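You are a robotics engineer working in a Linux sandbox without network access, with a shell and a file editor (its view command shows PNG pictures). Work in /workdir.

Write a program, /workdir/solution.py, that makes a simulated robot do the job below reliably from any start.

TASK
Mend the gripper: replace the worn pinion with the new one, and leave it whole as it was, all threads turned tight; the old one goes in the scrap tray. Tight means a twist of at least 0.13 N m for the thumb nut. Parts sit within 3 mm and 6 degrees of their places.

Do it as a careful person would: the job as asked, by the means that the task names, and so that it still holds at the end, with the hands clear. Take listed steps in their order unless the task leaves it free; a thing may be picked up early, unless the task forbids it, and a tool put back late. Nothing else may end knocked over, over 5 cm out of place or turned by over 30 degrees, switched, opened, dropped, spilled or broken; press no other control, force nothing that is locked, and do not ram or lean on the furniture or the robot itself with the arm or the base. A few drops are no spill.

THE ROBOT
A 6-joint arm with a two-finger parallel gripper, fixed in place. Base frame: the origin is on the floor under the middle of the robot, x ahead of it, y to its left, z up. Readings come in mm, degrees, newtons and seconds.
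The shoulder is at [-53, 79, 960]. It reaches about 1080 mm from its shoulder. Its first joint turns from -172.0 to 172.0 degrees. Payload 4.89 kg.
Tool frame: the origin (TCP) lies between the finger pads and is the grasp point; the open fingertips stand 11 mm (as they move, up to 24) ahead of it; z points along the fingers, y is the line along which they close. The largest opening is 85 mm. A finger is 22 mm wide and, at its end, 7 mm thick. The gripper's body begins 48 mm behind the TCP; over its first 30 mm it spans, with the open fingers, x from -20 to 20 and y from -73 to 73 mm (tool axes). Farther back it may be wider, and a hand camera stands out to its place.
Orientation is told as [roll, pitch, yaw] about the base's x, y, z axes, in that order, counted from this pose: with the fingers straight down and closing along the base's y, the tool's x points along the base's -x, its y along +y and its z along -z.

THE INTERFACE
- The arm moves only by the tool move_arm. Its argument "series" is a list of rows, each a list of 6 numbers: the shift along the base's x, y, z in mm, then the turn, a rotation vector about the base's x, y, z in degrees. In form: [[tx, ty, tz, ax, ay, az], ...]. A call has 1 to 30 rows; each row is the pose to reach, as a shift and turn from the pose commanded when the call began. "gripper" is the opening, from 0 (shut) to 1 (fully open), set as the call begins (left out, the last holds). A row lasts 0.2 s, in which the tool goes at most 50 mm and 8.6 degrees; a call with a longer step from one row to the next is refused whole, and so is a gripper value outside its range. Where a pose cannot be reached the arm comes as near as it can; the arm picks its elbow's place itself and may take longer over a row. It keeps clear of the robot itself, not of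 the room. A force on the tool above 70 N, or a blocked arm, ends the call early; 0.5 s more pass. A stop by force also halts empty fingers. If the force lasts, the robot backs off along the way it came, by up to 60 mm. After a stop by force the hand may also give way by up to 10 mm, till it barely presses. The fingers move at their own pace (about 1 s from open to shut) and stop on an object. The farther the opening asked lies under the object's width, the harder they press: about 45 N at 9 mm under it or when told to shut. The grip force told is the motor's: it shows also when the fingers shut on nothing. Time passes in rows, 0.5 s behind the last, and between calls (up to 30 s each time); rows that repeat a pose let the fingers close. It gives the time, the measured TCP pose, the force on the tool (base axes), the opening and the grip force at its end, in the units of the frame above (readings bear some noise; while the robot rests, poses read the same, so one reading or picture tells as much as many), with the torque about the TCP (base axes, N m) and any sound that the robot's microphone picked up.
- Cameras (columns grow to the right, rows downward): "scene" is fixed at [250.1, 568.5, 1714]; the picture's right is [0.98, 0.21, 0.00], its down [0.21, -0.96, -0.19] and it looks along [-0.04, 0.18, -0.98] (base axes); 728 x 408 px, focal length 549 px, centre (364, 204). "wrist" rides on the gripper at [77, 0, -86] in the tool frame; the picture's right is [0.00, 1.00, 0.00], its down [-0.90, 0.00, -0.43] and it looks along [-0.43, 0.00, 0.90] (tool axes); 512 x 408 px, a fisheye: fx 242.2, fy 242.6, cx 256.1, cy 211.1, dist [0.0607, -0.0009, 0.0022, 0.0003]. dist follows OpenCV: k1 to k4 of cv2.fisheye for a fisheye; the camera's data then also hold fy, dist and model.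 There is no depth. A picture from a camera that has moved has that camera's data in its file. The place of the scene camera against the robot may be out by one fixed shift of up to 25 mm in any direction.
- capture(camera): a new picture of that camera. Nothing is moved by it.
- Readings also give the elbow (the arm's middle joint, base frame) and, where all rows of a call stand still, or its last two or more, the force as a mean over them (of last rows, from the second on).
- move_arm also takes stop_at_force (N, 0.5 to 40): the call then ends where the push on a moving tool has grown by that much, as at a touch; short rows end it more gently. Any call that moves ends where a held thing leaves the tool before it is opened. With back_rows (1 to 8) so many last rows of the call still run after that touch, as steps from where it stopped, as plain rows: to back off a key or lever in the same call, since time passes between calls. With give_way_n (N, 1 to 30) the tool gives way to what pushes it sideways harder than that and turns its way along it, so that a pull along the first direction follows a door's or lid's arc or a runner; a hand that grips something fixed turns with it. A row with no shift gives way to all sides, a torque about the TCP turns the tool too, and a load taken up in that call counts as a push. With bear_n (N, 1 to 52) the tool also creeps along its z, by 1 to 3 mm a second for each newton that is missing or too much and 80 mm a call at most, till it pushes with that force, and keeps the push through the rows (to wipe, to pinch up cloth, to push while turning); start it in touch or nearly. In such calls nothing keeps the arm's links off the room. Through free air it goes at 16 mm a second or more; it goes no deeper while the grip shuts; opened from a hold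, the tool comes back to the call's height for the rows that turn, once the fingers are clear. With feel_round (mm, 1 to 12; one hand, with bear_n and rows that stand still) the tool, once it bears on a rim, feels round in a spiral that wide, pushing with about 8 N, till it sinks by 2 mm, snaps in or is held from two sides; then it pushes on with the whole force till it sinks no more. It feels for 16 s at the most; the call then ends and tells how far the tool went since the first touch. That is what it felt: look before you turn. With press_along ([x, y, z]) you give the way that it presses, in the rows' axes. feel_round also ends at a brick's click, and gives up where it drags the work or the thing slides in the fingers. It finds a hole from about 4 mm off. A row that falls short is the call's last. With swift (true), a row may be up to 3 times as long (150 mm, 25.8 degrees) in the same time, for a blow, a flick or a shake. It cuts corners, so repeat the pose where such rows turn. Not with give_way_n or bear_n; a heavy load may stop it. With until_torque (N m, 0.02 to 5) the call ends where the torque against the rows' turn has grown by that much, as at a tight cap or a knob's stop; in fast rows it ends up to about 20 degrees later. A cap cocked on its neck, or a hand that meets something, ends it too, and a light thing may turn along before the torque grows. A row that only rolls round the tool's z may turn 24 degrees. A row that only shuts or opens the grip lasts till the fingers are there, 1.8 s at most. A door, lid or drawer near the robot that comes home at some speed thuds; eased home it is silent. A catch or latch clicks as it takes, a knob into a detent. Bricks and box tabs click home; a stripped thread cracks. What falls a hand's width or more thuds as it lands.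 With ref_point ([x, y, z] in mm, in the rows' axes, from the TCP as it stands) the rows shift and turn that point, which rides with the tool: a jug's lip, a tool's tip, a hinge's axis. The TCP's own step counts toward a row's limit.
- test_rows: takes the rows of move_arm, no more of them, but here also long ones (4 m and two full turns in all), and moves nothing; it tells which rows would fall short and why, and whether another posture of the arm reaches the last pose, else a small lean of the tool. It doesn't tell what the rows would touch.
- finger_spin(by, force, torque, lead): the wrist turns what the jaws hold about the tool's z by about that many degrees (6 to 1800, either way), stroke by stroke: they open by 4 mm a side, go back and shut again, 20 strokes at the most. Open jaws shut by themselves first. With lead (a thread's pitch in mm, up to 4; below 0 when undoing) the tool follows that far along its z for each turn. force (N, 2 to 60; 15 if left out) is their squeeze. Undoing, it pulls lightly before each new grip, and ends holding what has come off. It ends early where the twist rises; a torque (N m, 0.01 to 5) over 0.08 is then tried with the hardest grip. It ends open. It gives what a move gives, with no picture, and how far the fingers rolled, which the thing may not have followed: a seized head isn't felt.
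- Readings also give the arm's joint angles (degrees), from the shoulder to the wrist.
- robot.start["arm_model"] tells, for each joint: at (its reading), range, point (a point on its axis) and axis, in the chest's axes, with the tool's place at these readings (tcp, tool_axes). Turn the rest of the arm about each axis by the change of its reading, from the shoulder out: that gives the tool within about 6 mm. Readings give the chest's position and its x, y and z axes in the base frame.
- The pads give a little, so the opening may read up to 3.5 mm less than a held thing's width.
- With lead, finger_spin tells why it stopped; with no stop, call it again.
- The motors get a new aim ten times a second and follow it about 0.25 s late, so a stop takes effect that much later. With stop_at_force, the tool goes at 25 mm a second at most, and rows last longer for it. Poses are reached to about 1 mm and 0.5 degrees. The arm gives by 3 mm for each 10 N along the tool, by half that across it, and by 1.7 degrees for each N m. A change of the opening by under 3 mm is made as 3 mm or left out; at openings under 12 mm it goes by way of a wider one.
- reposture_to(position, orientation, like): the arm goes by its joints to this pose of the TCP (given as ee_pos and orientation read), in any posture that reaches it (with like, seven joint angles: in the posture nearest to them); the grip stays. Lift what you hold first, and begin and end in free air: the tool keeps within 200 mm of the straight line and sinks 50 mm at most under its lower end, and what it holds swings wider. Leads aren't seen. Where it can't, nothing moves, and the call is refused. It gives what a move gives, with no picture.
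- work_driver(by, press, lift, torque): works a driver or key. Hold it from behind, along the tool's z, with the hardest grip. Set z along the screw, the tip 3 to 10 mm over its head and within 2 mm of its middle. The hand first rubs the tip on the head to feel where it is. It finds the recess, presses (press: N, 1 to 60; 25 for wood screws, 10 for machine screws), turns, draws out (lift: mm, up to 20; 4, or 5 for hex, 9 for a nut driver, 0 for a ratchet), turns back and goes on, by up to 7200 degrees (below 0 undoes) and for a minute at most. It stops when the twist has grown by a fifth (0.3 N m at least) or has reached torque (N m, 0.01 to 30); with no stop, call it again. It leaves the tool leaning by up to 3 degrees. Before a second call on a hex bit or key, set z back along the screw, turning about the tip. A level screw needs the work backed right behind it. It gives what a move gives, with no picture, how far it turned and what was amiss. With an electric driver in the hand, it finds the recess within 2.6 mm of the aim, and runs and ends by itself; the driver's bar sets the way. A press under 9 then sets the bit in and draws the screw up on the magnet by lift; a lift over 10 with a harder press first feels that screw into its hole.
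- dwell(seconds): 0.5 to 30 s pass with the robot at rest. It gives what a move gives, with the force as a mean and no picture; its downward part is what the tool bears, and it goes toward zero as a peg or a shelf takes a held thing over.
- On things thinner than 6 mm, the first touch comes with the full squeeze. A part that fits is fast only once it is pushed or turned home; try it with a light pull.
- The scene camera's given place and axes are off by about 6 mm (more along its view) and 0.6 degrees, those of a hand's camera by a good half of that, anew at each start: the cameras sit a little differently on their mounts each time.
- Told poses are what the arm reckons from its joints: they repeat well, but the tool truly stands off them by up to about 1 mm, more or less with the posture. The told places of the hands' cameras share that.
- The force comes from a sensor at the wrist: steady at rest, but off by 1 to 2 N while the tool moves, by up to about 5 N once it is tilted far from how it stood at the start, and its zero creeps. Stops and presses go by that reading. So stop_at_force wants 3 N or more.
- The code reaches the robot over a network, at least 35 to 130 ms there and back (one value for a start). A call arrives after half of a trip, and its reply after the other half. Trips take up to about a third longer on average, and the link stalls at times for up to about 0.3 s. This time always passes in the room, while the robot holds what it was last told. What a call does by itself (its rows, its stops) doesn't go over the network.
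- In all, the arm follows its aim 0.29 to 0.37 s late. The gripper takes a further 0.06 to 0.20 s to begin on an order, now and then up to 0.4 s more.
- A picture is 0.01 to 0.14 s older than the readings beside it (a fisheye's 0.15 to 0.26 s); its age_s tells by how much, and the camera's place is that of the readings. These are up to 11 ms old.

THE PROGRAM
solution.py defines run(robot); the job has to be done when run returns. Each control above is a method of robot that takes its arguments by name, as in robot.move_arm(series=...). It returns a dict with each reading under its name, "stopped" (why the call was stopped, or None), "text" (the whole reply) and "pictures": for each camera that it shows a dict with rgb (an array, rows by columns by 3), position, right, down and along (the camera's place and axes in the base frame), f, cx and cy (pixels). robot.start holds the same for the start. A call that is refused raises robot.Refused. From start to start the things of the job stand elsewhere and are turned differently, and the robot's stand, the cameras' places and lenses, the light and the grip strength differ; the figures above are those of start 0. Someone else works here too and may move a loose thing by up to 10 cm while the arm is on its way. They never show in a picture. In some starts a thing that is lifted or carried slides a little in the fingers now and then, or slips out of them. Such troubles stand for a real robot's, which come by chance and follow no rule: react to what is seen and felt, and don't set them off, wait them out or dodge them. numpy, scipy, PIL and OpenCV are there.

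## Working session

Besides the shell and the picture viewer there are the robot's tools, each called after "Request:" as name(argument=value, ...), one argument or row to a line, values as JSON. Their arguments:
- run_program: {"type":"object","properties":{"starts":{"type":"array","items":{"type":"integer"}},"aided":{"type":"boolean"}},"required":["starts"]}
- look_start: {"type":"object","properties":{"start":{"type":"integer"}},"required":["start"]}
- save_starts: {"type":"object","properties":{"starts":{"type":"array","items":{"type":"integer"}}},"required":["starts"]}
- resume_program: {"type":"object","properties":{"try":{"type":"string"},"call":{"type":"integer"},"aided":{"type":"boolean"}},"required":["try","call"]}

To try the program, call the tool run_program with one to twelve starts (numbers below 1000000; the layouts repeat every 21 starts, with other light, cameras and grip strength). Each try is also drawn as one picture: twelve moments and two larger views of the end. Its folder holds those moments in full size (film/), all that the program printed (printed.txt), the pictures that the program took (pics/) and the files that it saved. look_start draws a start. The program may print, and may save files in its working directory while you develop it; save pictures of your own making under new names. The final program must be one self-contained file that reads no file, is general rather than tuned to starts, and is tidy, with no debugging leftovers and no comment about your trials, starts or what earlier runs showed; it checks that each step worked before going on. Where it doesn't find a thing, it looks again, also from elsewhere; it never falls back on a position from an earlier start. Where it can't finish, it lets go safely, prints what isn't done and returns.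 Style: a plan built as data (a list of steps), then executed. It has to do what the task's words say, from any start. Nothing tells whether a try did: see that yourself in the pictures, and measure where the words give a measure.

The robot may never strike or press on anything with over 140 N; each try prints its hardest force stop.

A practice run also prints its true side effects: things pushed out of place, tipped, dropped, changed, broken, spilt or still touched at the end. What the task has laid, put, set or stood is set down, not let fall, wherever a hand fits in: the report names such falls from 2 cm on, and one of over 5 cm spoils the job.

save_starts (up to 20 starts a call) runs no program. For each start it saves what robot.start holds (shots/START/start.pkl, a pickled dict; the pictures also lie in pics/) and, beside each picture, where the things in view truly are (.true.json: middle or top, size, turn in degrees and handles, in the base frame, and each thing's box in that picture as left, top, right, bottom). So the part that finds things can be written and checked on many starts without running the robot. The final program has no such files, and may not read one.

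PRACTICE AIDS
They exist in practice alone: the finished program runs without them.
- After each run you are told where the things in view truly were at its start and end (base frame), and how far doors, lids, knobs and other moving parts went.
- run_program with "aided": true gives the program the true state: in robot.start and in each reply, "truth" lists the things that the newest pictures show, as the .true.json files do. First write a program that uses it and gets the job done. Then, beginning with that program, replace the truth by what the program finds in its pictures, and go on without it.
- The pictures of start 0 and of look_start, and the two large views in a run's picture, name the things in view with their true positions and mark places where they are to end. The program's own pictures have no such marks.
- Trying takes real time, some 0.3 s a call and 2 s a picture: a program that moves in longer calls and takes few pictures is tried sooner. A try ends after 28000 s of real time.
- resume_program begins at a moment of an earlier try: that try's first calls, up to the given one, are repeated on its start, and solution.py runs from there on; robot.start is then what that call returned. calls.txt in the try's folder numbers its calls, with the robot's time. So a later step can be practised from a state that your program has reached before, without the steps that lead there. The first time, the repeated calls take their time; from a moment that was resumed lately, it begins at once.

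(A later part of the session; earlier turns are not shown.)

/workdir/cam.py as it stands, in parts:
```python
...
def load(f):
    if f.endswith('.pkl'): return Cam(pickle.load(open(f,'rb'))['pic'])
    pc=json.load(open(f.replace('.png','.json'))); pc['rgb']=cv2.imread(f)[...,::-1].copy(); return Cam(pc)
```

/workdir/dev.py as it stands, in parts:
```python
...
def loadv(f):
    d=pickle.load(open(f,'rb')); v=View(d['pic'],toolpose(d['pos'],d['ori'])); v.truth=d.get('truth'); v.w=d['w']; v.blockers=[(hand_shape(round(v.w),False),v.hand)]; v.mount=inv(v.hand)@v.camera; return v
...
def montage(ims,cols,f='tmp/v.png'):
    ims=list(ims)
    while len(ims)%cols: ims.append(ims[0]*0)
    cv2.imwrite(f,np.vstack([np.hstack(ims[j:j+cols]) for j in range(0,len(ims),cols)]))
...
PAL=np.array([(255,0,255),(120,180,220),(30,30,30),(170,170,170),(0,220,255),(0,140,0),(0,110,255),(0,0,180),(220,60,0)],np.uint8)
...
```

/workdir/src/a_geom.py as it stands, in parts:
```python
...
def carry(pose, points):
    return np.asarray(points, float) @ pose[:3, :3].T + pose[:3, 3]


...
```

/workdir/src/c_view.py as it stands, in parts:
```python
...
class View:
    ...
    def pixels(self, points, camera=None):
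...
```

```bash
cd /workdir && awk '/touch_knob/{p=1} p' runs/017_start0/log.txt | cut -c1-200 | head -175
```

```text
  45.4   > touch_knob  stand [210.16 769.93 815.07   0.     0.    -0.01] mount [-76.13   2.44  84.95]
  45.4     fit [ 1.3  -0.5   0.    0.    0.    0.65] agree 0.46
  45.4   > spot True tray loose [354.45 766.73 740.07   0.     0.   -83.35] err [1.45 0.73 0.57] dyaw 2.6 true [353. 766. 752.] y94.0 t0
  45.4     fit [0.35 1.82 0.   0.   0.   0.  ] agree 0.91
  45.4   > spot True new pinion loose [141.21 608.9  740.07   0.     0.     0.16] err [ 0.21 -0.1   0.59] dyaw -0.3 true [141. 609. 751.] y129.0 t0
  45.4 == STEP ('remove', 'left finger')
  48.6       #27 n1 {} [210.2, 770.4, 946.4] [-0.1, 0.1, 0.0] F [0.5, 0.5, -0.9] Mz -0.01 w 0.0 
  55.4       #28 n26 {'gripper': 35} [169.9, 769.6, 936.7] [0.1, 0.0, 179.8] F [1.0, 0.4, 0.2] Mz 0.02 w 34.7 
  56.4     pic 009
  57.4       #31 n1 {'gripper': 35} [170.0, 769.9, 917.1] [0.1, 0.0, 179.8] F [0.7, -0.2, 0.5] Mz 0.03 w 34.7 
  60.3       #32 n11 {'stop_at_force': 7} [170.0, 769.8, 871.8] [0.1, 0.0, 179.8] F [0.5, 0.2, 0.2] Mz 0.03 w 34.7 
  61.8       #33 n1 {'gripper': 0} [170.0, 769.8, 871.8] [0.1, 0.0, 179.8] F [0.48, 0.26, 0.32] Mz 0.04 w 22.1 
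  61.8   > seize  left finger held [  -0.16    0.    -28.73   -0.1     0.   -180.  ] err [ 0.16 -0.25  0.07] dyaw -0.2 true [171. 770. 876.] y0.0 t0
  62.9     pic 010
  62.9     fit [ 0.23  0.09  0.1  -0.    0.06  0.  ] agree 0.82
  62.9   > inspect  left finger held [   0.08    0.09  -28.63   -0.1     0.06 -180.  ] err [-0.11 -0.34  0.17] dyaw -0.2 true [171. 770. 876.] y0.0 t0
  64.5       #36 n4 {} [169.9, 769.9, 889.7] [0.1, 0.0, 179.8] F [1.0, -0.3, -1.4] Mz -0.02 w 22.1 heard: pop
  67.3       #37 n8 {} [70.0, 670.1, 796.3] [0.1, 0.0, 179.8] F [0.0, -0.2, 0.1] Mz 0.02 w 22.1 
  68.3     pic 011
  68.3     fit [  0.22   0.01   0.26  -0.    -0.42 360.  ] agree 0.88
  68.3   > inspect  left finger held [  0.3    0.1  -28.37  -0.1   -0.36 180.  ] err [-0.99 -0.05  0.02] dyaw -0.2 true [ 72. 670. 801.] y0.0 t0
  69.3       #40 n1 {} [70.2, 670.3, 794.4] [0.1, 0.0, 179.8] F [0.4, -0.3, 0.4] Mz 0.02 w 22.1 
  72.5       #41 n14 {'stop_at_force': 4} [70.4, 670.5, 768.7] [0.1, 0.0, 179.8] F [1.1, -0.1, 0.3] Mz 0.02 w 22.1 stopped in row 13: the force on the tool changed by as much as was ask
  73.6       #42 n1 {'gripper': 35} [70.4, 670.5, 768.7] [0.1, 0.0, 179.8] F [1.07, -0.35, 0.18] Mz 0.01 w 35.2 
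  73.6   > let_go  left finger loose [ 70.1  670.35 740.33   0.     0.36  -0.2 ] err [-0.69  0.35  0.32] dyaw -0.2 true [ 72. 670. 773.] y0.0 t0
  74.7       #43 n2 {} [70.3, 669.4, 833.8] [0.2, 0.2, 179.8] F [-0.2, -0.5, -0.7] Mz 0.01 w 35.2 
  75.8     pic 012
  75.8     fit [-0.16 -0.02 -0.    0.   -0.   -0.1 ] agree 0.90
  75.8   > still_there True left finger loose [ 70.7  670.32 740.33   0.     0.36  -0.3 ] err [-0.09  0.31  0.32] dyaw -0.3 true [ 72. 670. 773.] y0.0 t0
  75.8 == STEP ('remove', 'right finger')
  77.2       #46 n3 {} [70.4, 669.8, 946.9] [0.2, 0.2, 179.8] F [0.3, 0.4, -0.7] Mz 0.0 w 35.2 
  83.1       #47 n26 {'gripper': 35} [250.6, 769.6, 936.6] [-0.2, 0.4, 0.0] F [0.8, -0.5, 0.6] Mz 0.01 w 35.2 
  84.2     pic 013
  85.2       #50 n1 {'gripper': 35} [250.3, 769.6, 916.6] [-0.2, 0.4, 0.0] F [1.3, 0.7, 1.3] Mz 0.02 w 35.2 
  86.1       #51 n1 {} [250.3, 769.7, 916.7] [0.0, -0.1, 0.0] F [1.0, 0.2, 0.7] Mz 0.01 w 35.2 
  89.0       #52 n11 {'stop_at_force': 7} [250.1, 769.4, 872.3] [0.0, -0.1, 0.0] F [1.0, 0.6, 0.7] Mz 0.0 w 35.2 
  90.5       #53 n1 {'gripper': 0} [250.1, 769.4, 872.4] [0.0, -0.1, 0.0] F [1.09, 0.7, 0.95] Mz 0.0 w 22.1 
  90.5   > seize  right finger held [  0.01   0.   -29.33   0.     0.1  180.  ] err [ 0.16 -0.6   0.07] dyaw 0.0 true [249. 770. 876.] y180.0 t0
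  91.6     pic 014
  91.6     fit [0.11 0.   0.1  0.   0.21 0.  ] agree 0.78
  91.6   > inspect  right finger held [  0.11   0.   -29.23   0.     0.31 180.  ] err [ 0.39 -0.6   0.17] dyaw 0.0 true [249. 770. 876.] y180.0 t0
  93.2       #56 n4 {} [250.4, 769.6, 890.0] [0.0, -0.1, 0.0] F [0.9, -0.7, -0.7] Mz -0.02 w 22.1 heard: pop
  96.3       #57 n10 {} [30.0, 774.6, 797.3] [0.0, -0.1, 0.0] F [1.1, 0.0, 0.0] Mz 0.02 w 22.1 
  97.4     pic 015
  97.4     fit [ 0.12 -0.01  0.27  0.   -0.34  0.  ] agree 0.83
  97.4   > inspect  right finger held [  0.23  -0.01 -28.97   0.    -0.02 180.  ] err [0.41 0.29 0.23] dyaw 0.0 true [ 29. 774. 801.] y180.0 t0
  98.3       #60 n1 {} [30.3, 774.4, 795.0] [-0.1, -0.1, 0.0] F [0.7, -0.4, 0.2] Mz 0.02 w 22.1 
 101.5       #61 n14 {'stop_at_force': 4} [30.1, 774.8, 769.2] [-0.1, -0.1, 0.0] F [1.2, -0.1, 0.1] Mz 0.02 w 22.1 stopped in row 13: the force on the tool changed by as much as was ask
 102.8       #62 n1 {'gripper': 35} [30.1, 774.8, 769.1] [0.0, -0.1, 0.0] F [1.28, -0.14, -0.15] Mz 0.01 w 35.2 
 102.8   > let_go  right finger loose [ 30.38 774.74 740.23  -0.1   -0.12 180.  ] err [ 0.31 -0.2   0.23] dyaw -0.0 true [ 29. 775. 773.] y-180.0 t0
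 103.9       #63 n2 {} [30.1, 774.4, 833.8] [0.0, -0.1, 0.0] F [0.5, -0.3, -0.4] Mz 0.01 w 35.2 
 105.0     pic 016
 105.0     fit [   0.3    -0.33    0.      0.     -0.   -359.69] agree 0.95
 105.0   > still_there True right finger loose [  29.92  774.42  740.23   -0.1    -0.12 -179.69] err [-0.15 -0.53  0.23] dyaw 0.3 true [ 29. 775. 773.] y-180.0 t0
 105.0 == STEP ('unscrew', 'left nut')
 106.5       #66 n3 {} [29.7, 774.5, 918.0] [0.0, -0.1, 0.0] F [1.0, -0.5, -0.6] Mz -0.01 w 35.2 
 112.6       #67 n26 {'gripper': 46} [132.5, 769.8, 917.4] [0.4, 0.1, -179.8] F [1.1, 0.0, -0.1] Mz 0.01 w 46.1 
 113.6     pic 017
 116.7       #70 n11 {'gripper': 46} [132.3, 770.0, 917.9] [0.3, 0.0, 0.1] F [0.0, 0.1, 0.2] Mz -0.01 w 46.1 
 117.7     pic 018
 117.7     fit [0.28 0.17 0.   0.   0.   0.  ] agree 0.77
 117.7   > measure_seat  left nut mounted [132.43 770.11 843.07   0.     0.    -0.01] err [0.43 0.11 0.59] dyaw -0.0 true [132. 770. 850.] y0.0 t0
 121.1       #73 n12 {} [132.5, 769.7, 943.7] [0.2, 0.0, -85.5] F [0.8, 0.5, 0.1] Mz 0.0 w 46.4 
 122.2       #74 n2 {'gripper': 34} [132.7, 770.2, 887.2] [0.2, 0.0, -85.5] F [0.9, -0.4, 0.4] Mz 0.02 w 33.9 
 124.1       #75 n6 {'stop_at_force': 7} [132.5, 769.9, 868.4] [0.2, 0.0, -85.5] F [1.0, -0.2, 0.0] Mz 0.03 w 33.9 
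 125.6       #76 n1 {'gripper': 0} [132.1, 769.8, 868.6] [0.2, 0.0, -85.5] F [0.48, -0.4, 0.18] Mz 0.04 w 22.1 
 125.6   > seize  left nut held [ -0.28   0.   -25.53  -0.2    0.    85.49] err [0.17 0.09 0.59] dyaw -0.0 true [132. 770. 850.] y0.0 t0
 129.5       #77 n16 {} [132.2, 769.9, 869.7] [0.2, 0.0, -125.3] F [0.5, 0.4, 1.1] Mz 0.0 w 22.1 
 130.8       #78 n1 {'gripper': 31} [132.2, 769.9, 869.6] [0.2, 0.0, -125.3] F [0.83, 0.49, 0.93] Mz 0.03 w 30.7 
 134.7       #79 n16 {} [132.3, 769.9, 870.1] [0.2, 0.0, -85.3] F [1.1, -0.6, 0.0] Mz 0.02 w 30.7 
 136.2       #80 n1 {'gripper': 34} [132.3, 769.9, 870.1] [0.2, 0.0, -85.3] F [0.88, -0.39, -0.12] Mz 0.02 w 33.6 
 137.3       #81 n2 {'stop_at_force': 7} [132.3, 769.9, 870.1] [0.2, 0.0, -85.3] F [1.0, -0.2, -0.3] Mz 0.02 w 33.6 
 138.8       #82 n1 {'gripper': 0} [132.3, 769.9, 870.2] [0.2, 0.0, -85.3] F [0.77, -0.35, -0.09] Mz 0.01 w 22.1 
 138.8   > seize  left nut held [ -0.2    0.   -26.24  -0.2    0.    85.29] err [0.37 0.11 0.48] dyaw -0.0 true [132. 770. 851.] y-40.0 t0
 142.7       #83 n16 {} [132.1, 769.8, 870.9] [0.2, 0.0, -125.3] F [0.7, 0.3, -0.1] Mz -0.01 w 22.1 
 143.8       #84 n1 {'gripper': 31} [132.2, 769.8, 870.9] [0.2, 0.0, -125.3] F [0.88, 0.28, -0.25] Mz 0.02 w 30.7 
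 147.7       #85 n16 {} [132.2, 769.5, 870.5] [0.1, 0.1, -85.2] F [0.5, -0.1, 0.1] Mz 0.01 w 30.7 
 149.2       #86 n1 {'gripper': 34} [132.2, 769.5, 870.5] [0.1, 0.1, -85.2] F [0.51, -0.1, 0.15] Mz 0.01 w 33.6 
 150.3       #87 n2 {'stop_at_force': 7} [132.1, 769.5, 870.5] [0.1, 0.1, -85.2] F [0.4, 0.0, 0.1] Mz 0.01 w 33.6 
 152.0       #88 n1 {'gripper': 0} [132.3, 770.7, 870.4] [0.1, 0.1, -85.3] F [0.99, -0.28, 0.14] Mz 0.0 w 22.1 
 152.0   > seize  left nut held [  0.64   0.   -25.55  -0.1   -0.1   85.3 ] err [0.39 0.11 0.37] dyaw -0.0 true [132. 770. 852.] y-80.0 t0
 155.9       #89 n16 {} [132.7, 770.6, 871.6] [0.3, 0.1, -125.4] F [0.9, -0.4, 0.1] Mz -0.01 w 22.1 
 157.2       #90 n1 {'gripper': 31} [132.7, 770.6, 871.6] [0.3, 0.1, -125.4] F [0.78, -0.79, 0.1] Mz 0.01 w 30.7 
 161.1       #91 n16 {} [132.7, 770.6, 871.5] [0.0, 0.0, -85.5] F [1.2, 0.1, -0.8] Mz 0.01 w 30.7 
 162.6       #92 n1 {'gripper': 34} [132.7, 770.6, 871.5] [0.0, 0.0, -85.5] F [1.11, 0.12, -0.72] Mz 0.02 w 33.6 
 163.7       #93 n2 {'stop_at_force': 7} [132.7, 770.6, 871.5] [0.0, 0.0, -85.5] F [1.0, 0.0, -0.7] Mz 0.02 w 33.6 
 165.0       #94 n1 {'gripper': 0} [132.3, 770.6, 871.6] [-0.1, 0.0, -85.5] F [0.13, 0.22, -0.36] Mz 0.0 w 21.6 
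 165.0   > seize  left nut held [  0.5    0.   -25.86   0.1   -0.    85.49] err [0.29 0.1  0.26] dyaw -0.0 true [132. 770. 853.] y-120.0 t0
 168.9       #95 n16 {} [132.6, 770.3, 872.2] [0.0, 0.2, -125.2] F [1.3, 0.9, -0.1] Mz -0.03 w 21.6 
 170.2       #96 n1 {'gripper': 31} [132.7, 770.3, 872.2] [0.0, 0.2, -125.2] F [0.72, 0.71, 0.14] Mz -0.01 w 31.2 
 174.1       #97 n16 {} [132.2, 770.1, 872.4] [0.2, 0.1, -85.5] F [0.5, 0.0, 0.1] Mz 0.01 w 31.2 
 175.7       #98 n1 {'gripper': 34} [132.2, 770.0, 872.4] [0.2, 0.1, -85.6] F [0.48, 0.12, 0.31] Mz 0.01 w 34.4 
 176.8       #99 n2 {'stop_at_force': 7} [132.2, 770.0, 872.3] [0.2, 0.1, -85.6] F [0.5, 0.2, 0.4] Mz 0.02 w 34.4 
 178.0       #100 n1 {'gripper': 0} [132.2, 770.1, 872.4] [0.2, 0.1, -85.6] F [0.69, 0.1, 0.48] Mz -0.01 w 21.1 
 178.0   > seize  left nut held [  0.05   0.   -25.78  -0.2   -0.1   85.6 ] err [0.29 0.1  0.15] dyaw -0.0 true [132. 770. 854.] y-159.0 t0
 182.1       #101 n16 {} [132.0, 770.3, 873.3] [0.2, -0.1, -125.6] F [0.9, 0.3, -0.2] Mz -0.01 w 20.8 
 183.4       #102 n1 {'gripper': 31} [132.0, 770.3, 873.3] [0.2, -0.1, -125.5] F [0.98, 0.25, -0.28] Mz 0.01 w 31.7 
 187.3       #103 n16 {} [132.1, 770.3, 873.6] [0.2, 0.0, -85.4] F [0.2, -0.2, 0.6] Mz 0.01 w 31.7 
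 188.8       #104 n1 {'gripper': 34} [132.1, 770.3, 873.5] [0.3, 0.0, -85.4] F [0.2, -0.23, 0.4] Mz 0.02 w 34.4 
 189.9       #105 n2 {'stop_at_force': 7} [132.1, 770.3, 873.5] [0.3, 0.0, -85.4] F [0.1, -0.2, 0.6] Mz 0.02 w 34.4 
 191.4       #106 n1 {'gripper': 0} [131.9, 770.3, 873.6] [0.2, 0.0, -85.4] F [-0.22, -0.1, 0.51] Mz 0.02 w 20.3 
 191.4   > seize  left nut held [  0.23   0.   -26.09  -0.2    0.    85.39] err [0.01 0.08 1.04] dyaw -0.0 true [132. 770. 854.] y163.0 t0
 195.3       #107 n16 {} [132.2, 770.0, 874.3] [0.1, 0.1, -125.4] F [0.2, 0.7, 0.2] Mz -0.01 w 20.3 
 196.6       #108 n3 {} [132.2, 770.0, 874.3] [0.2, 0.0, -125.4] F [0.8, 1.0, -10.2] Mz 0.02 w 20.3 
 197.5       #109 n1 {} [132.2, 770.0, 874.3] [0.1, 0.0, -125.4] F [0.0, -0.7, 0.0] Mz 0.02 w 20.3 
 198.8       #110 n1 {'gripper': 31} [132.3, 770.0, 874.3] [0.1, 0.0, -125.4] F [0.26, 0.4, -0.41] Mz 0.01 w 31.2 
 202.7       #111 n16 {} [132.4, 769.9, 874.2] [0.2, 0.0, -85.4] F [0.0, 0.1, -0.1] Mz 0.01 w 31.2 
 204.2       #112 n1 {'gripper': 34} [132.4, 769.9, 874.3] [0.2, 0.0, -85.4] F [0.02, 0.21, -0.1] Mz 0.01 w 34.4 
 205.3       #113 n2 {'stop_at_force': 7} [132.4, 769.9, 874.3] [0.2, 0.0, -85.4] F [0.0, 0.2, 0.1] Mz 0.01 w 34.4 
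 206.9       #114 n1 {'gripper': 0} [132.2, 769.9, 874.4] [0.2, 0.0, -85.4] F [-0.56, 0.14, -0.08] Mz 0.03 w 20.8 
 206.9   > seize  left nut held [ -0.19   0.   -26.    -0.2    0.    85.39] err [0.28 0.1  0.93] dyaw -0.0 true [132. 770. 855.] y123.0 t0
 210.8       #115 n16 {} [132.7, 770.0, 875.3] [0.3, -0.1, -125.4] F [0.3, 0.6, 0.3] Mz 0.0 w 20.3 
 212.2       #116 n3 {} [132.6, 770.0, 879.1] [0.3, -0.1, -125.4] F [0.4, 0.1, -0.3] Mz 0.0 w 20.3 
 213.2       #117 n1 {} [132.7, 769.9, 890.8] [0.3, -0.2, -125.4] F [0.5, -0.1, -0.8] Mz -0.01 w 20.3 
 214.2     pic 019
 214.2     fit [ 0.02  0.05  0.2  -0.   -0.31 -0.  ] agree 0.76
 214.2   > inspect  left nut held [ -0.17   0.05 -25.79  -0.2   -0.31  85.39] err [1.04 0.15 0.63] dyaw -0.0 true [132. 770. 872.] y79.0 t0
 217.4       #120 n9 {} [-30.6, 700.2, 794.1] [0.4, 0.3, -125.3] F [0.1, 0.9, 0.0] Mz 0.02 w 20.3 
 218.4     pic 020
 218.4     fit [-0.01  0.01  0.02  0.    0.07  0.  ] agree 0.76
 218.4   > inspect  left nut held [ -0.18   0.05 -25.78  -0.2   -0.23  85.39] err [0.87 0.31 0.95] dyaw 0.1 true [-31. 700. 775.] y79.0 t0
 219.4       #123 n1 {} [-30.4, 700.2, 792.0] [0.4, 0.3, -125.3] F [-0.3, 0.0, 0.6] Mz 0.02 w 20.3 
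 222.6       #124 n14 {'stop_at_force': 4} [-30.4, 700.2, 766.7] [0.4, 0.3, -125.3] F [0.6, -0.2, 0.3] Mz 0.02 w 20.3 stopped in row 13: the force on the tool changed by as much as was ask
 223.9       #125 n1 {'gripper': 34} [-30.4, 700.2, 766.7] [0.4, 0.3, -125.3] F [0.65, -0.23, 0.07] Mz 0.01 w 34.4 
 223.9   > let_go  left nut loose [-30.03 700.32 740.92  -0.06  -0.2  -39.91] err [-0.05  0.33  1.45] dyaw 0.1 true [-30. 700. 747.] y79.0 t0
 225.0       #126 n2 {} [-30.3, 699.8, 831.4] [0.4, 0.3, -125.3] F [1.2, -0.1, -0.6] Mz -0.01 w 34.4 
 226.0     pic 021
 226.0     fit [-0.01 -0.19  0.    0.    0.    0.  ] agree 0.93
 226.0   > still_there True left nut loose [-30.03 700.14 740.92  -0.06  -0.2  -39.91] err [-0.06  0.15  1.45] dyaw 0.1 true [-30. 700. 747.] y79.0 t0
 226.0 == STEP ('unscrew', 'right nut')
 227.5       #129 n3 {} [-30.2, 699.4, 918.1] [0.4, 0.3, -125.3] F [1.5, -0.1, -0.2] Mz -0.02 w 34.4 
 230.8       #130 n11 {'gripper': 46} [288.7, 769.6, 917.6] [0.2, -0.1, 179.7] F [0.0, 0.0, 0.4] Mz 0.01 w 46.4 
 231.9     pic 022
 234.9       #133 n11 {'gripper': 46} [288.6, 769.6, 917.8] [0.0, -0.1, 0.0] F [0.9, 0.5, 0.2] Mz 0.01 w 46.4 
 236.0     pic 023
 236.0     fit [ 0.37 -0.02  0.    0.    0.    0.  ] agree 0.71
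 236.0   > measure_seat  right nut mounted [288.53 769.91 843.07   0.     0.    -0.01] err [ 0.53 -0.09  0.59] dyaw -0.0 true [288. 770. 850.] y0.0 t0
 239.4       #136 n13 {} [289.0, 769.9, 943.7] [0.0, 0.0, -96.4] F [0.7, 0.4, -0.2] Mz -0.01 w 46.4 
 240.5       #137 n2 {'gripper': 34} [289.1, 769.8, 887.1] [0.0, -0.1, -96.4] F [0.6, 0.5, 0.6] Mz 0.03 w 34.4 
 242.4       #138 n6 {'stop_at_force': 7} [288.4, 770.1, 869.4] [0.0, 0.0, -96.4] F [1.1, -0.6, 0.6] Mz 0.02 w 34.4 
 243.9       #139 n1 {'gripper': 0} [288.3, 770.1, 869.4] [-0.1, 0.0, -96.4] F [0.34, -0.57, 0.83] Mz 0.01 w 21.6 
 243.9   > seize  right nut held [  0.17   0.   -26.33   0.1   -0.    96.39] err [ 0.24 -0.06  0.59] dyaw -0.0 true [288. 770. 850.] y0.0 t0
 247.8       #140 n16 {} [288.3, 770.2, 870.2] [-0.2, 0.0, -136.3] F [1.4, -0.2, 0.4] Mz -0.01 w 21.6 
 249.1       #141 n1 {'gripper': 31} [288.3, 770.2, 870.2] [-0.2, 0.1, -136.3] F [1.47, -0.19, 0.06] Mz 0.01 w 31.7 
 253.0       #142 n16 {} [288.6, 769.7, 870.0] [-0.1, -0.1, -96.3] F [0.8, -0.3, 0.3] Mz 0.0 w 31.7 
 254.5       #143 n1 {'gripper': 34} [288.6, 769.7, 870.0] [-0.1, -0.1, -96.3] F [1.05, -0.21, 0.31] Mz 0.01 w 34.4 
 255.6       #144 n2 {'stop_at_force': 7} [288.6, 769.7, 870.0] [-0.1, -0.1, -96.3] F [1.0, -0.3, 0.5] Mz 0.01 w 34.4 
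 256.9       #145 n1 {'gripper': 0} [288.2, 769.7, 870.1] [-0.2, -0.1, -96.3] F [0.43, -0.21, 0.67] Mz 0.0 w 21.6 
 256.9   > seize  right nut held [ -0.29   0.   -26.14   0.2    0.1   96.3 ] err [ 0.14 -0.05  0.48] dyaw -0.0 true [288. 770. 851.] y-40.0 t0
 260.8       #146 n16 {} [288.0, 769.7, 871.0] [-0.2, -0.2, -136.3] F [-1.2, -1.1, 1.1] Mz -0.01 w 21.6 
 261.9       #147 n1 {'gripper': 31} [289.0, 769.8, 871.1] [-0.2, -0.2, -136.3] F [0.81, -0.36, 0.33] Mz 0.02 w 31.2 
 265.9       #148 n16 {} [288.7, 769.6, 870.9] [0.2, -0.1, -96.4] F [0.8, 0.4, 0.0] Mz 0.01 w 31.2 
 266.7       #149 n1 {'gripper': 34} [288.7, 769.6, 870.9] [0.3, -0.1, -96.4] F [0.72, 0.6, 0.04] Mz 0.01 w 34.4 
 267.8       #150 n2 {'stop_at_force': 7} [288.6, 769.6, 870.9] [0.3, -0.1, -96.4] F [0.9, 0.6, 0.3] Mz 0.0 w 34.4 
 269.1       #151 n1 {'gripper': 0} [288.0, 769.7, 870.9] [0.2, -0.1, -96.4] F [-0.16, 0.51, 0.17] Mz -0.02 w 20.8 
 269.1   > seize  right nut held [ -0.31   0.   -26.05  -0.2    0.1   96.39] err [ 0.12 -0.05  0.37] dyaw -0.0 true [288. 770. 852.] y-79.0 t0
 273.0       #152 n16 {} [288.1, 769.7, 872.1] [0.1, -0.2, -136.4] F [0.1, 0.6, -0.2] Mz -0.01 w 20.8 
 274.1       #153 n1 {'gripper': 31} [288.5, 769.8, 872.2] [0.1, -0.2, -136.4] F [0.54, 0.35, 0.07] Mz -0.01 w 31.7 
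 278.0       #154 n16 {} [288.6, 770.0, 872.0] [-0.2, 0.0, -96.3] F [0.5, 0.1, 0.7] Mz 0.01 w 31.7 
 278.9       #155 n1 {'gripper': 34} [288.6, 770.0, 872.0] [-0.2, 0.0, -96.3] F [0.37, 0.28, 0.76] Mz 0.01 w 34.4 
 280.0       #156 n2 {'stop_at_force': 7} [288.6, 770.0, 872.0] [-0.2, 0.0, -96.3] F [0.4, 0.1, 0.8] Mz 0.01 w 34.4 
 281.5       #157 n1 {'gripper': 0} [288.3, 770.1, 872.1] [-0.2, 0.0, -96.3] F [-0.12, 0.43, 0.52] Mz 0.02 w 20.3 
 281.5   > seize  right nut held [  0.17   0.   -26.36   0.2   -0.    96.29] err [ 0.19 -0.06  0.26] dyaw -0.0 true [288. 770. 853.] y-118.0 t0
 285.4       #158 n16 {} [288.6, 770.3, 872.7] [0.0, 0.1, -136.3] F [0.4, 1.3, -0.7] Mz -0.02 w 20.3 
 286.5       #159 n1 {'gripper': 31} [288.7, 770.3, 872.7] [0.0, 0.1, -136.3] F [0.49, 0.71, -0.64] Mz 0.0 w 31.2 
 290.4       #160 n16 {} [288.7, 770.2, 872.5] [-0.1, -0.1, -96.4] F [0.3, -0.3, 0.6] Mz -0.01 w 31.2 
 292.0       #161 n1 {'gripper': 34} [288.7, 770.2, 872.5] [-0.1, -0.1, -96.4] F [0.46, -0.42, 0.63] Mz -0.01 w 34.4 
 293.1       #162 n2 {'stop_at_force': 7} [288.7, 770.2, 872.6] [-0.1, -0.1, -96.4] F [0.5, -0.3, 0.8] Mz 0.0 w 34.4 
 294.6       #163 n1 {'gripper': 0} [288.5, 770.3, 872.6] [-0.2, -0.1, -96.3] F [-0.18, -0.24, 0.65] Mz 0.01 w 20.8 
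 294.6   > seize  right nut held [  0.34   0.   -25.98   0.2    0.1   96.3 ] err [ 0.37 -0.08  0.15] dyaw -0.0 true [288. 770. 854.] y-158.0 t0
 298.5       #164 n16 {} [288.5, 770.1, 873.5] [-0.3, -0.1, -136.1] F [1.1, 0.2, 0.6] Mz -0.02 w 20.3 
 299.8       #165 n1 {'gripper': 31} [288.5, 770.1, 873.5] [-0.3, -0.1, -136.1] F [0.8, 0.16, 0.43] Mz 0.01 w 31.7 
 303.7       #166 n16 {} [288.7, 770.0, 873.7] [0.0, -0.1, -96.4] F [0.6, 0.6, 0.0] Mz -0.01 w 31.7 
 305.2       #167 n1 {'gripper': 34} [288.7, 770.0, 873.7] [0.0, -0.1, -96.4] F [0.68, 0.73, -0.11] Mz -0.01 w 34.4 
 306.3       #168 n2 {'stop_at_force': 7} [288.7, 770.0, 873.7] [0.0, -0.1, -96.4] F [0.7, 0.9, -0.1] Mz 0.0 w 34.4 
```

```bash
cd /workdir && awk '/STEP \(.remove., .cover/{p=1} p' runs/017_start0/log.txt | cut -c1-200 | head -70
```

```text
 343.7 == STEP ('remove', 'cover')
 345.2       #192 n3 {} [470.4, 744.5, 933.1] [-0.3, 0.1, 133.6] F [0.3, -0.2, -0.8] Mz -0.01 w 34.4 
 350.2       #193 n20 {'gripper': 39} [209.7, 770.3, 933.0] [-0.2, 0.0, 0.1] F [0.8, 0.6, -0.1] Mz 0.02 w 39.7 
 351.2     pic 027
 352.7       #196 n2 {'gripper': 39} [209.7, 770.1, 888.4] [-0.2, 0.0, 0.1] F [0.4, 0.4, 0.1] Mz 0.03 w 39.7 
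 354.7       #197 n6 {'stop_at_force': 7} [209.8, 769.8, 868.0] [-0.2, 0.0, 0.1] F [1.0, -0.3, 0.0] Mz 0.03 w 39.7 
 356.2       #198 n1 {'gripper': 0} [209.8, 769.8, 868.2] [-0.2, 0.0, 0.1] F [1.24, -0.51, 0.14] Mz 0.03 w 25.9 
 356.2   > seize  cover held [  0.36   0.   -53.13   0.2   -0.    -0.  ] err [ 0.16 -0.38  0.42] dyaw 0.1 true [210. 770. 835.] y0.0 t0
 357.2     pic 028
 357.2     fit [-0.07  0.19  0.16  0.   -0.24  0.  ] agree 0.81
 357.2   > inspect  cover held [  0.29   0.19 -52.97   0.2   -0.24   0.  ] err [ 0.   -0.2   0.58] dyaw 0.1 true [210. 770. 835.] y0.0 t0
 360.0       #201 n10 {} [209.6, 769.7, 914.3] [-0.2, 0.0, 0.1] F [0.5, 0.3, -1.5] Mz -0.01 w 25.9 
 363.1       #202 n9 {} [310.2, 624.7, 821.0] [-0.5, 0.5, 0.1] F [0.9, 0.6, -0.4] Mz 0.02 w 25.9 
 364.1     pic 029
 364.1     fit [-0.02 -0.11  0.05 -0.    0.01 -0.  ] agree 0.90
 364.1   > inspect  cover held [  0.27   0.08 -52.92   0.2   -0.23   0.  ] err [ 0.1  -0.58  0.53] dyaw 0.1 true [310. 625. 788.] y0.0 t1
 365.3       #205 n1 {} [310.2, 624.7, 818.8] [-0.5, 0.5, 0.1] F [0.9, 0.1, -0.3] Mz 0.02 w 25.9 
 368.5       #206 n14 {'stop_at_force': 4} [310.5, 625.2, 793.1] [-0.2, 0.0, 0.1] F [0.7, -0.5, 3.7] Mz 0.1 w 25.9 stopped in row 13: the force on the tool changed by as much as was ask
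 369.8       #207 n1 {'gripper': 39} [310.7, 625.3, 793.1] [-0.3, 0.5, 0.1] F [1.32, 0.01, 0.42] Mz 0.0 w 39.2 
 369.8   > let_go  cover loose [310.77 625.09 740.18   0.    -0.23   0.1 ] err [-0.31  0.09  0.53] dyaw 0.1 true [311. 625. 760.] y0.0 t0
 370.9       #208 n2 {} [309.6, 624.7, 858.3] [-0.3, 0.4, 0.1] F [1.0, -0.1, -0.2] Mz -0.01 w 39.2 
 371.9     pic 030
 371.9     fit [ 0.63 -0.02  0.   -0.   -0.   -0.08] agree 0.95
 371.9   > still_there True cover loose [310.52 625.08 740.18   0.    -0.23   0.02] err [-0.56  0.08  0.53] dyaw 0.0 true [311. 625. 760.] y0.0 t0
 371.9 == STEP ('scrap', 'worn pinion')
 373.2       #211 n2 {} [309.7, 624.7, 930.5] [-0.3, 0.4, 0.1] F [0.1, 0.5, -0.4] Mz -0.01 w 39.2 
 375.7       #212 n7 {'gripper': 60} [408.4, 766.7, 929.9] [-0.4, 0.5, 0.1] F [0.6, -0.1, 0.4] Mz 0.02 w 60.0 
 376.8     pic 031
 376.8     fit [ 0.22 -0.61  0.    0.    0.   -1.65] agree 0.58
 376.8   > still_there True tray loose [353.61 766.12 740.07   0.     0.   -85.01] err [0.61 0.12 0.57] dyaw 1.0 true [353. 766. 752.] y94.0 t0
 383.2       #215 n26 {'gripper': 40} [209.5, 769.5, 904.9] [-0.1, 0.5, 179.9] F [1.0, 0.4, -0.1] Mz 0.02 w 41.3 
 384.3     pic 032
 387.4       #218 n11 {'gripper': 40} [209.2, 769.4, 904.5] [-0.3, 0.5, 0.1] F [0.1, 0.5, 0.8] Mz 0.02 w 41.3 
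 388.4     pic 033
 388.4     fit [-0.13 -0.21  0.    0.    0.    0.  ] agree 0.80
 388.4   > measure_seat  worn pinion mounted [210.02 769.72 815.07   0.     0.    -0.01] err [ 0.02 -0.28  0.59] dyaw -0.0 true [210. 770. 826.] y0.0 t0
 389.6       #221 n1 {} [209.2, 769.4, 916.4] [-0.3, 0.5, 0.2] F [1.4, -0.5, 0.1] Mz 0.0 w 41.3 
 391.1       #222 n3 {'gripper': 28} [209.2, 769.5, 916.5] [-0.3, 0.5, 0.2] F [1.1, -0.7, 0.1] Mz 0.0 w 28.0 
 392.2     pic 034
 393.7       #225 n2 {'gripper': 28} [209.4, 769.6, 870.8] [-0.3, 0.5, 0.2] F [0.4, 0.0, 0.4] Mz 0.02 w 28.0 
 394.6       #226 n1 {} [209.5, 769.6, 871.1] [-0.2, 0.0, 0.2] F [0.7, 0.3, 0.3] Mz 0.01 w 28.0 
 396.5       #227 n6 {'stop_at_force': 7} [209.4, 769.6, 851.7] [-0.2, 0.0, 0.2] F [0.4, -0.2, 0.7] Mz 0.03 w 28.0 
 398.0       #228 n1 {'gripper': 0} [209.4, 769.6, 851.7] [-0.2, 0.0, 0.2] F [0.32, 0.04, 0.72] Mz 0.03 w 16.0 
 398.0   > seize  worn pinion held [  0.62   0.   -36.63   0.2   -0.    -0.21] err [ 0.02 -0.53 -0.4 ] dyaw -0.0 true [210. 770. 827.] y0.0 t0
 399.0     pic 035
 399.0     fit [ 0.79  0.02  0.02  0.    0.06 -0.  ] agree 0.47
 399.0   > inspect  worn pinion held [  1.42   0.02 -36.61   0.2    0.06   0.74] err [ 0.83 -0.5  -0.38] dyaw 0.9 true [210. 770. 827.] y0.0 t0
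 401.1       #231 n6 {} [209.3, 769.6, 880.8] [-0.2, 0.0, 0.2] F [1.2, 0.2, -0.3] Mz 0.0 w 16.0 
 407.8       #232 n29 {} [354.8, 766.0, 808.6] [-0.4, 0.0, -180.0] F [0.1, 0.3, 0.2] Mz 0.01 w 16.0 
 408.8     pic 036
 408.8     fit [ 0.01 -0.04  0.38 -0.   -0.03  0.  ] agree 0.72
 408.8   > inspect  worn pinion held [  1.42  -0.02 -36.23   0.2    0.04  -2.15] err [-0.63  0.23 -0.11] dyaw -2.1 true [354. 766. 784.] y180.0 t0
 410.1       #235 n1 {} [354.8, 766.2, 806.5] [-0.4, 0.0, -177.2] F [0.8, 0.4, 0.7] Mz 0.02 w 16.0 
 413.2       #236 n14 {'stop_at_force': 4} [355.1, 765.7, 780.5] [-0.4, 0.0, -177.2] F [0.6, 0.6, 1.1] Mz 0.01 w 16.0 stopped in row 13: the force on the tool changed by as much as was ask
 414.3       #237 n1 {'gripper': 28} [355.1, 765.7, 780.5] [-0.4, 0.0, -177.2] F [0.53, 0.59, 0.73] Mz 0.0 w 28.8 
 414.3   > let_go  worn pinion loose [ 353.67  765.9   744.27    0.2    -0.03 -179.35] err [-0.34 -0.14  0.79] dyaw -2.3 true [354. 766. 755.] y-177.0 t0
 415.4       #238 n2 {} [354.9, 765.7, 845.4] [-0.4, 0.0, -177.2] F [0.6, 0.3, -0.2] Mz -0.02 w 28.8 
 416.4     pic 037
 416.4     fit [-2.01 -1.66  0.    0.    0.    0.  ] agree 0.92
 416.4   > still_there False worn pinion loose [ 353.67  765.9   744.27    0.2    -0.03 -179.35] err [-0.34 -0.14  0.79] dyaw -2.3 true [354. 766. 755.] y-177.0 t0
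 416.4 == STEP ('put_in', 'new pinion')
 417.8       #241 n2 {} [355.0, 765.9, 910.3] [-0.4, 0.0, -177.2] F [1.3, -0.1, 0.1] Mz 0.0 w 28.8 
 419.9       #242 n4 {'gripper': 60} [298.7, 763.4, 910.3] [0.1, 0.1, -176.7] F [0.8, -0.9, 0.0] Mz 0.0 w 59.5 
 421.0     pic 038
 421.0   > spot False worn pinion lost [ 353.67  765.9   744.27    0.2    -0.03 -179.35] err [-0.34 -0.14  0.79] dyaw -2.3 true [354. 766. 755.] y-177.0 t0
 422.4       #245 n2 {} [298.6, 763.1, 970.4] [0.0, 0.0, -176.7] F [1.3, 0.2, -0.2] Mz 0.0 w 59.5 
 426.1       #246 n15 {'gripper': 60} [353.4, 820.8, 969.6] [0.0, 0.0, 90.2] F [1.3, 0.6, 0.1] Mz 0.01 w 59.5 
 427.1     pic 039
 427.1   > spot False worn pinion lost [ 353.67  765.9   744.27    0.2    -0.03 -179.35] err [-0.34 -0.14  0.79] dyaw -2.3 true [354. 766. 755.] y-177.0 t0
 430.8       #249 n14 {'gripper': 60} [408.4, 765.7, 940.4] [0.1, -0.2, 0.3] F [0.7, -0.1, -0.4] Mz 0.01 w 59.5 
```

```bash
cd /workdir && cat > t1.py <<'EOF'
exec(open('dev.py').read())
ims=[]
for s,n in [(0,37),(1,37),(2,37),(3,37),(0,35),(1,35),(2,35),(3,35)]:
    d=pickle.load(open(f'runs/017_start{s}/{n:03d}.pkl','rb')); v=loadv(f'runs/017_start{s}/{n:03d}.pkl'); v.camera=v.hand@d['mount']
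    st,pose,grip,seat=d['parts']['worn pinion']
    if st=='held': pose=v.hand@grip
    px=v.pixels(carry(pose,(0,0,12))).astype(int)
    a=v.rgb[px[1]-40:px[1]+40,px[0]-40:px[0]+40][...,::-1]; a=(255*(a/255)**.7).astype(np.uint8)
    b=PAL[v.colours[px[1]-40:px[1]+40,px[0]-40:px[0]+40]]
    ims.append(cv2.resize(np.vstack([a,b]),None,fx=3,fy=3,interpolation=cv2.INTER_NEAREST))
montage(ims,4)
EOF
python3 t1.py
```

```text
(no output)
```

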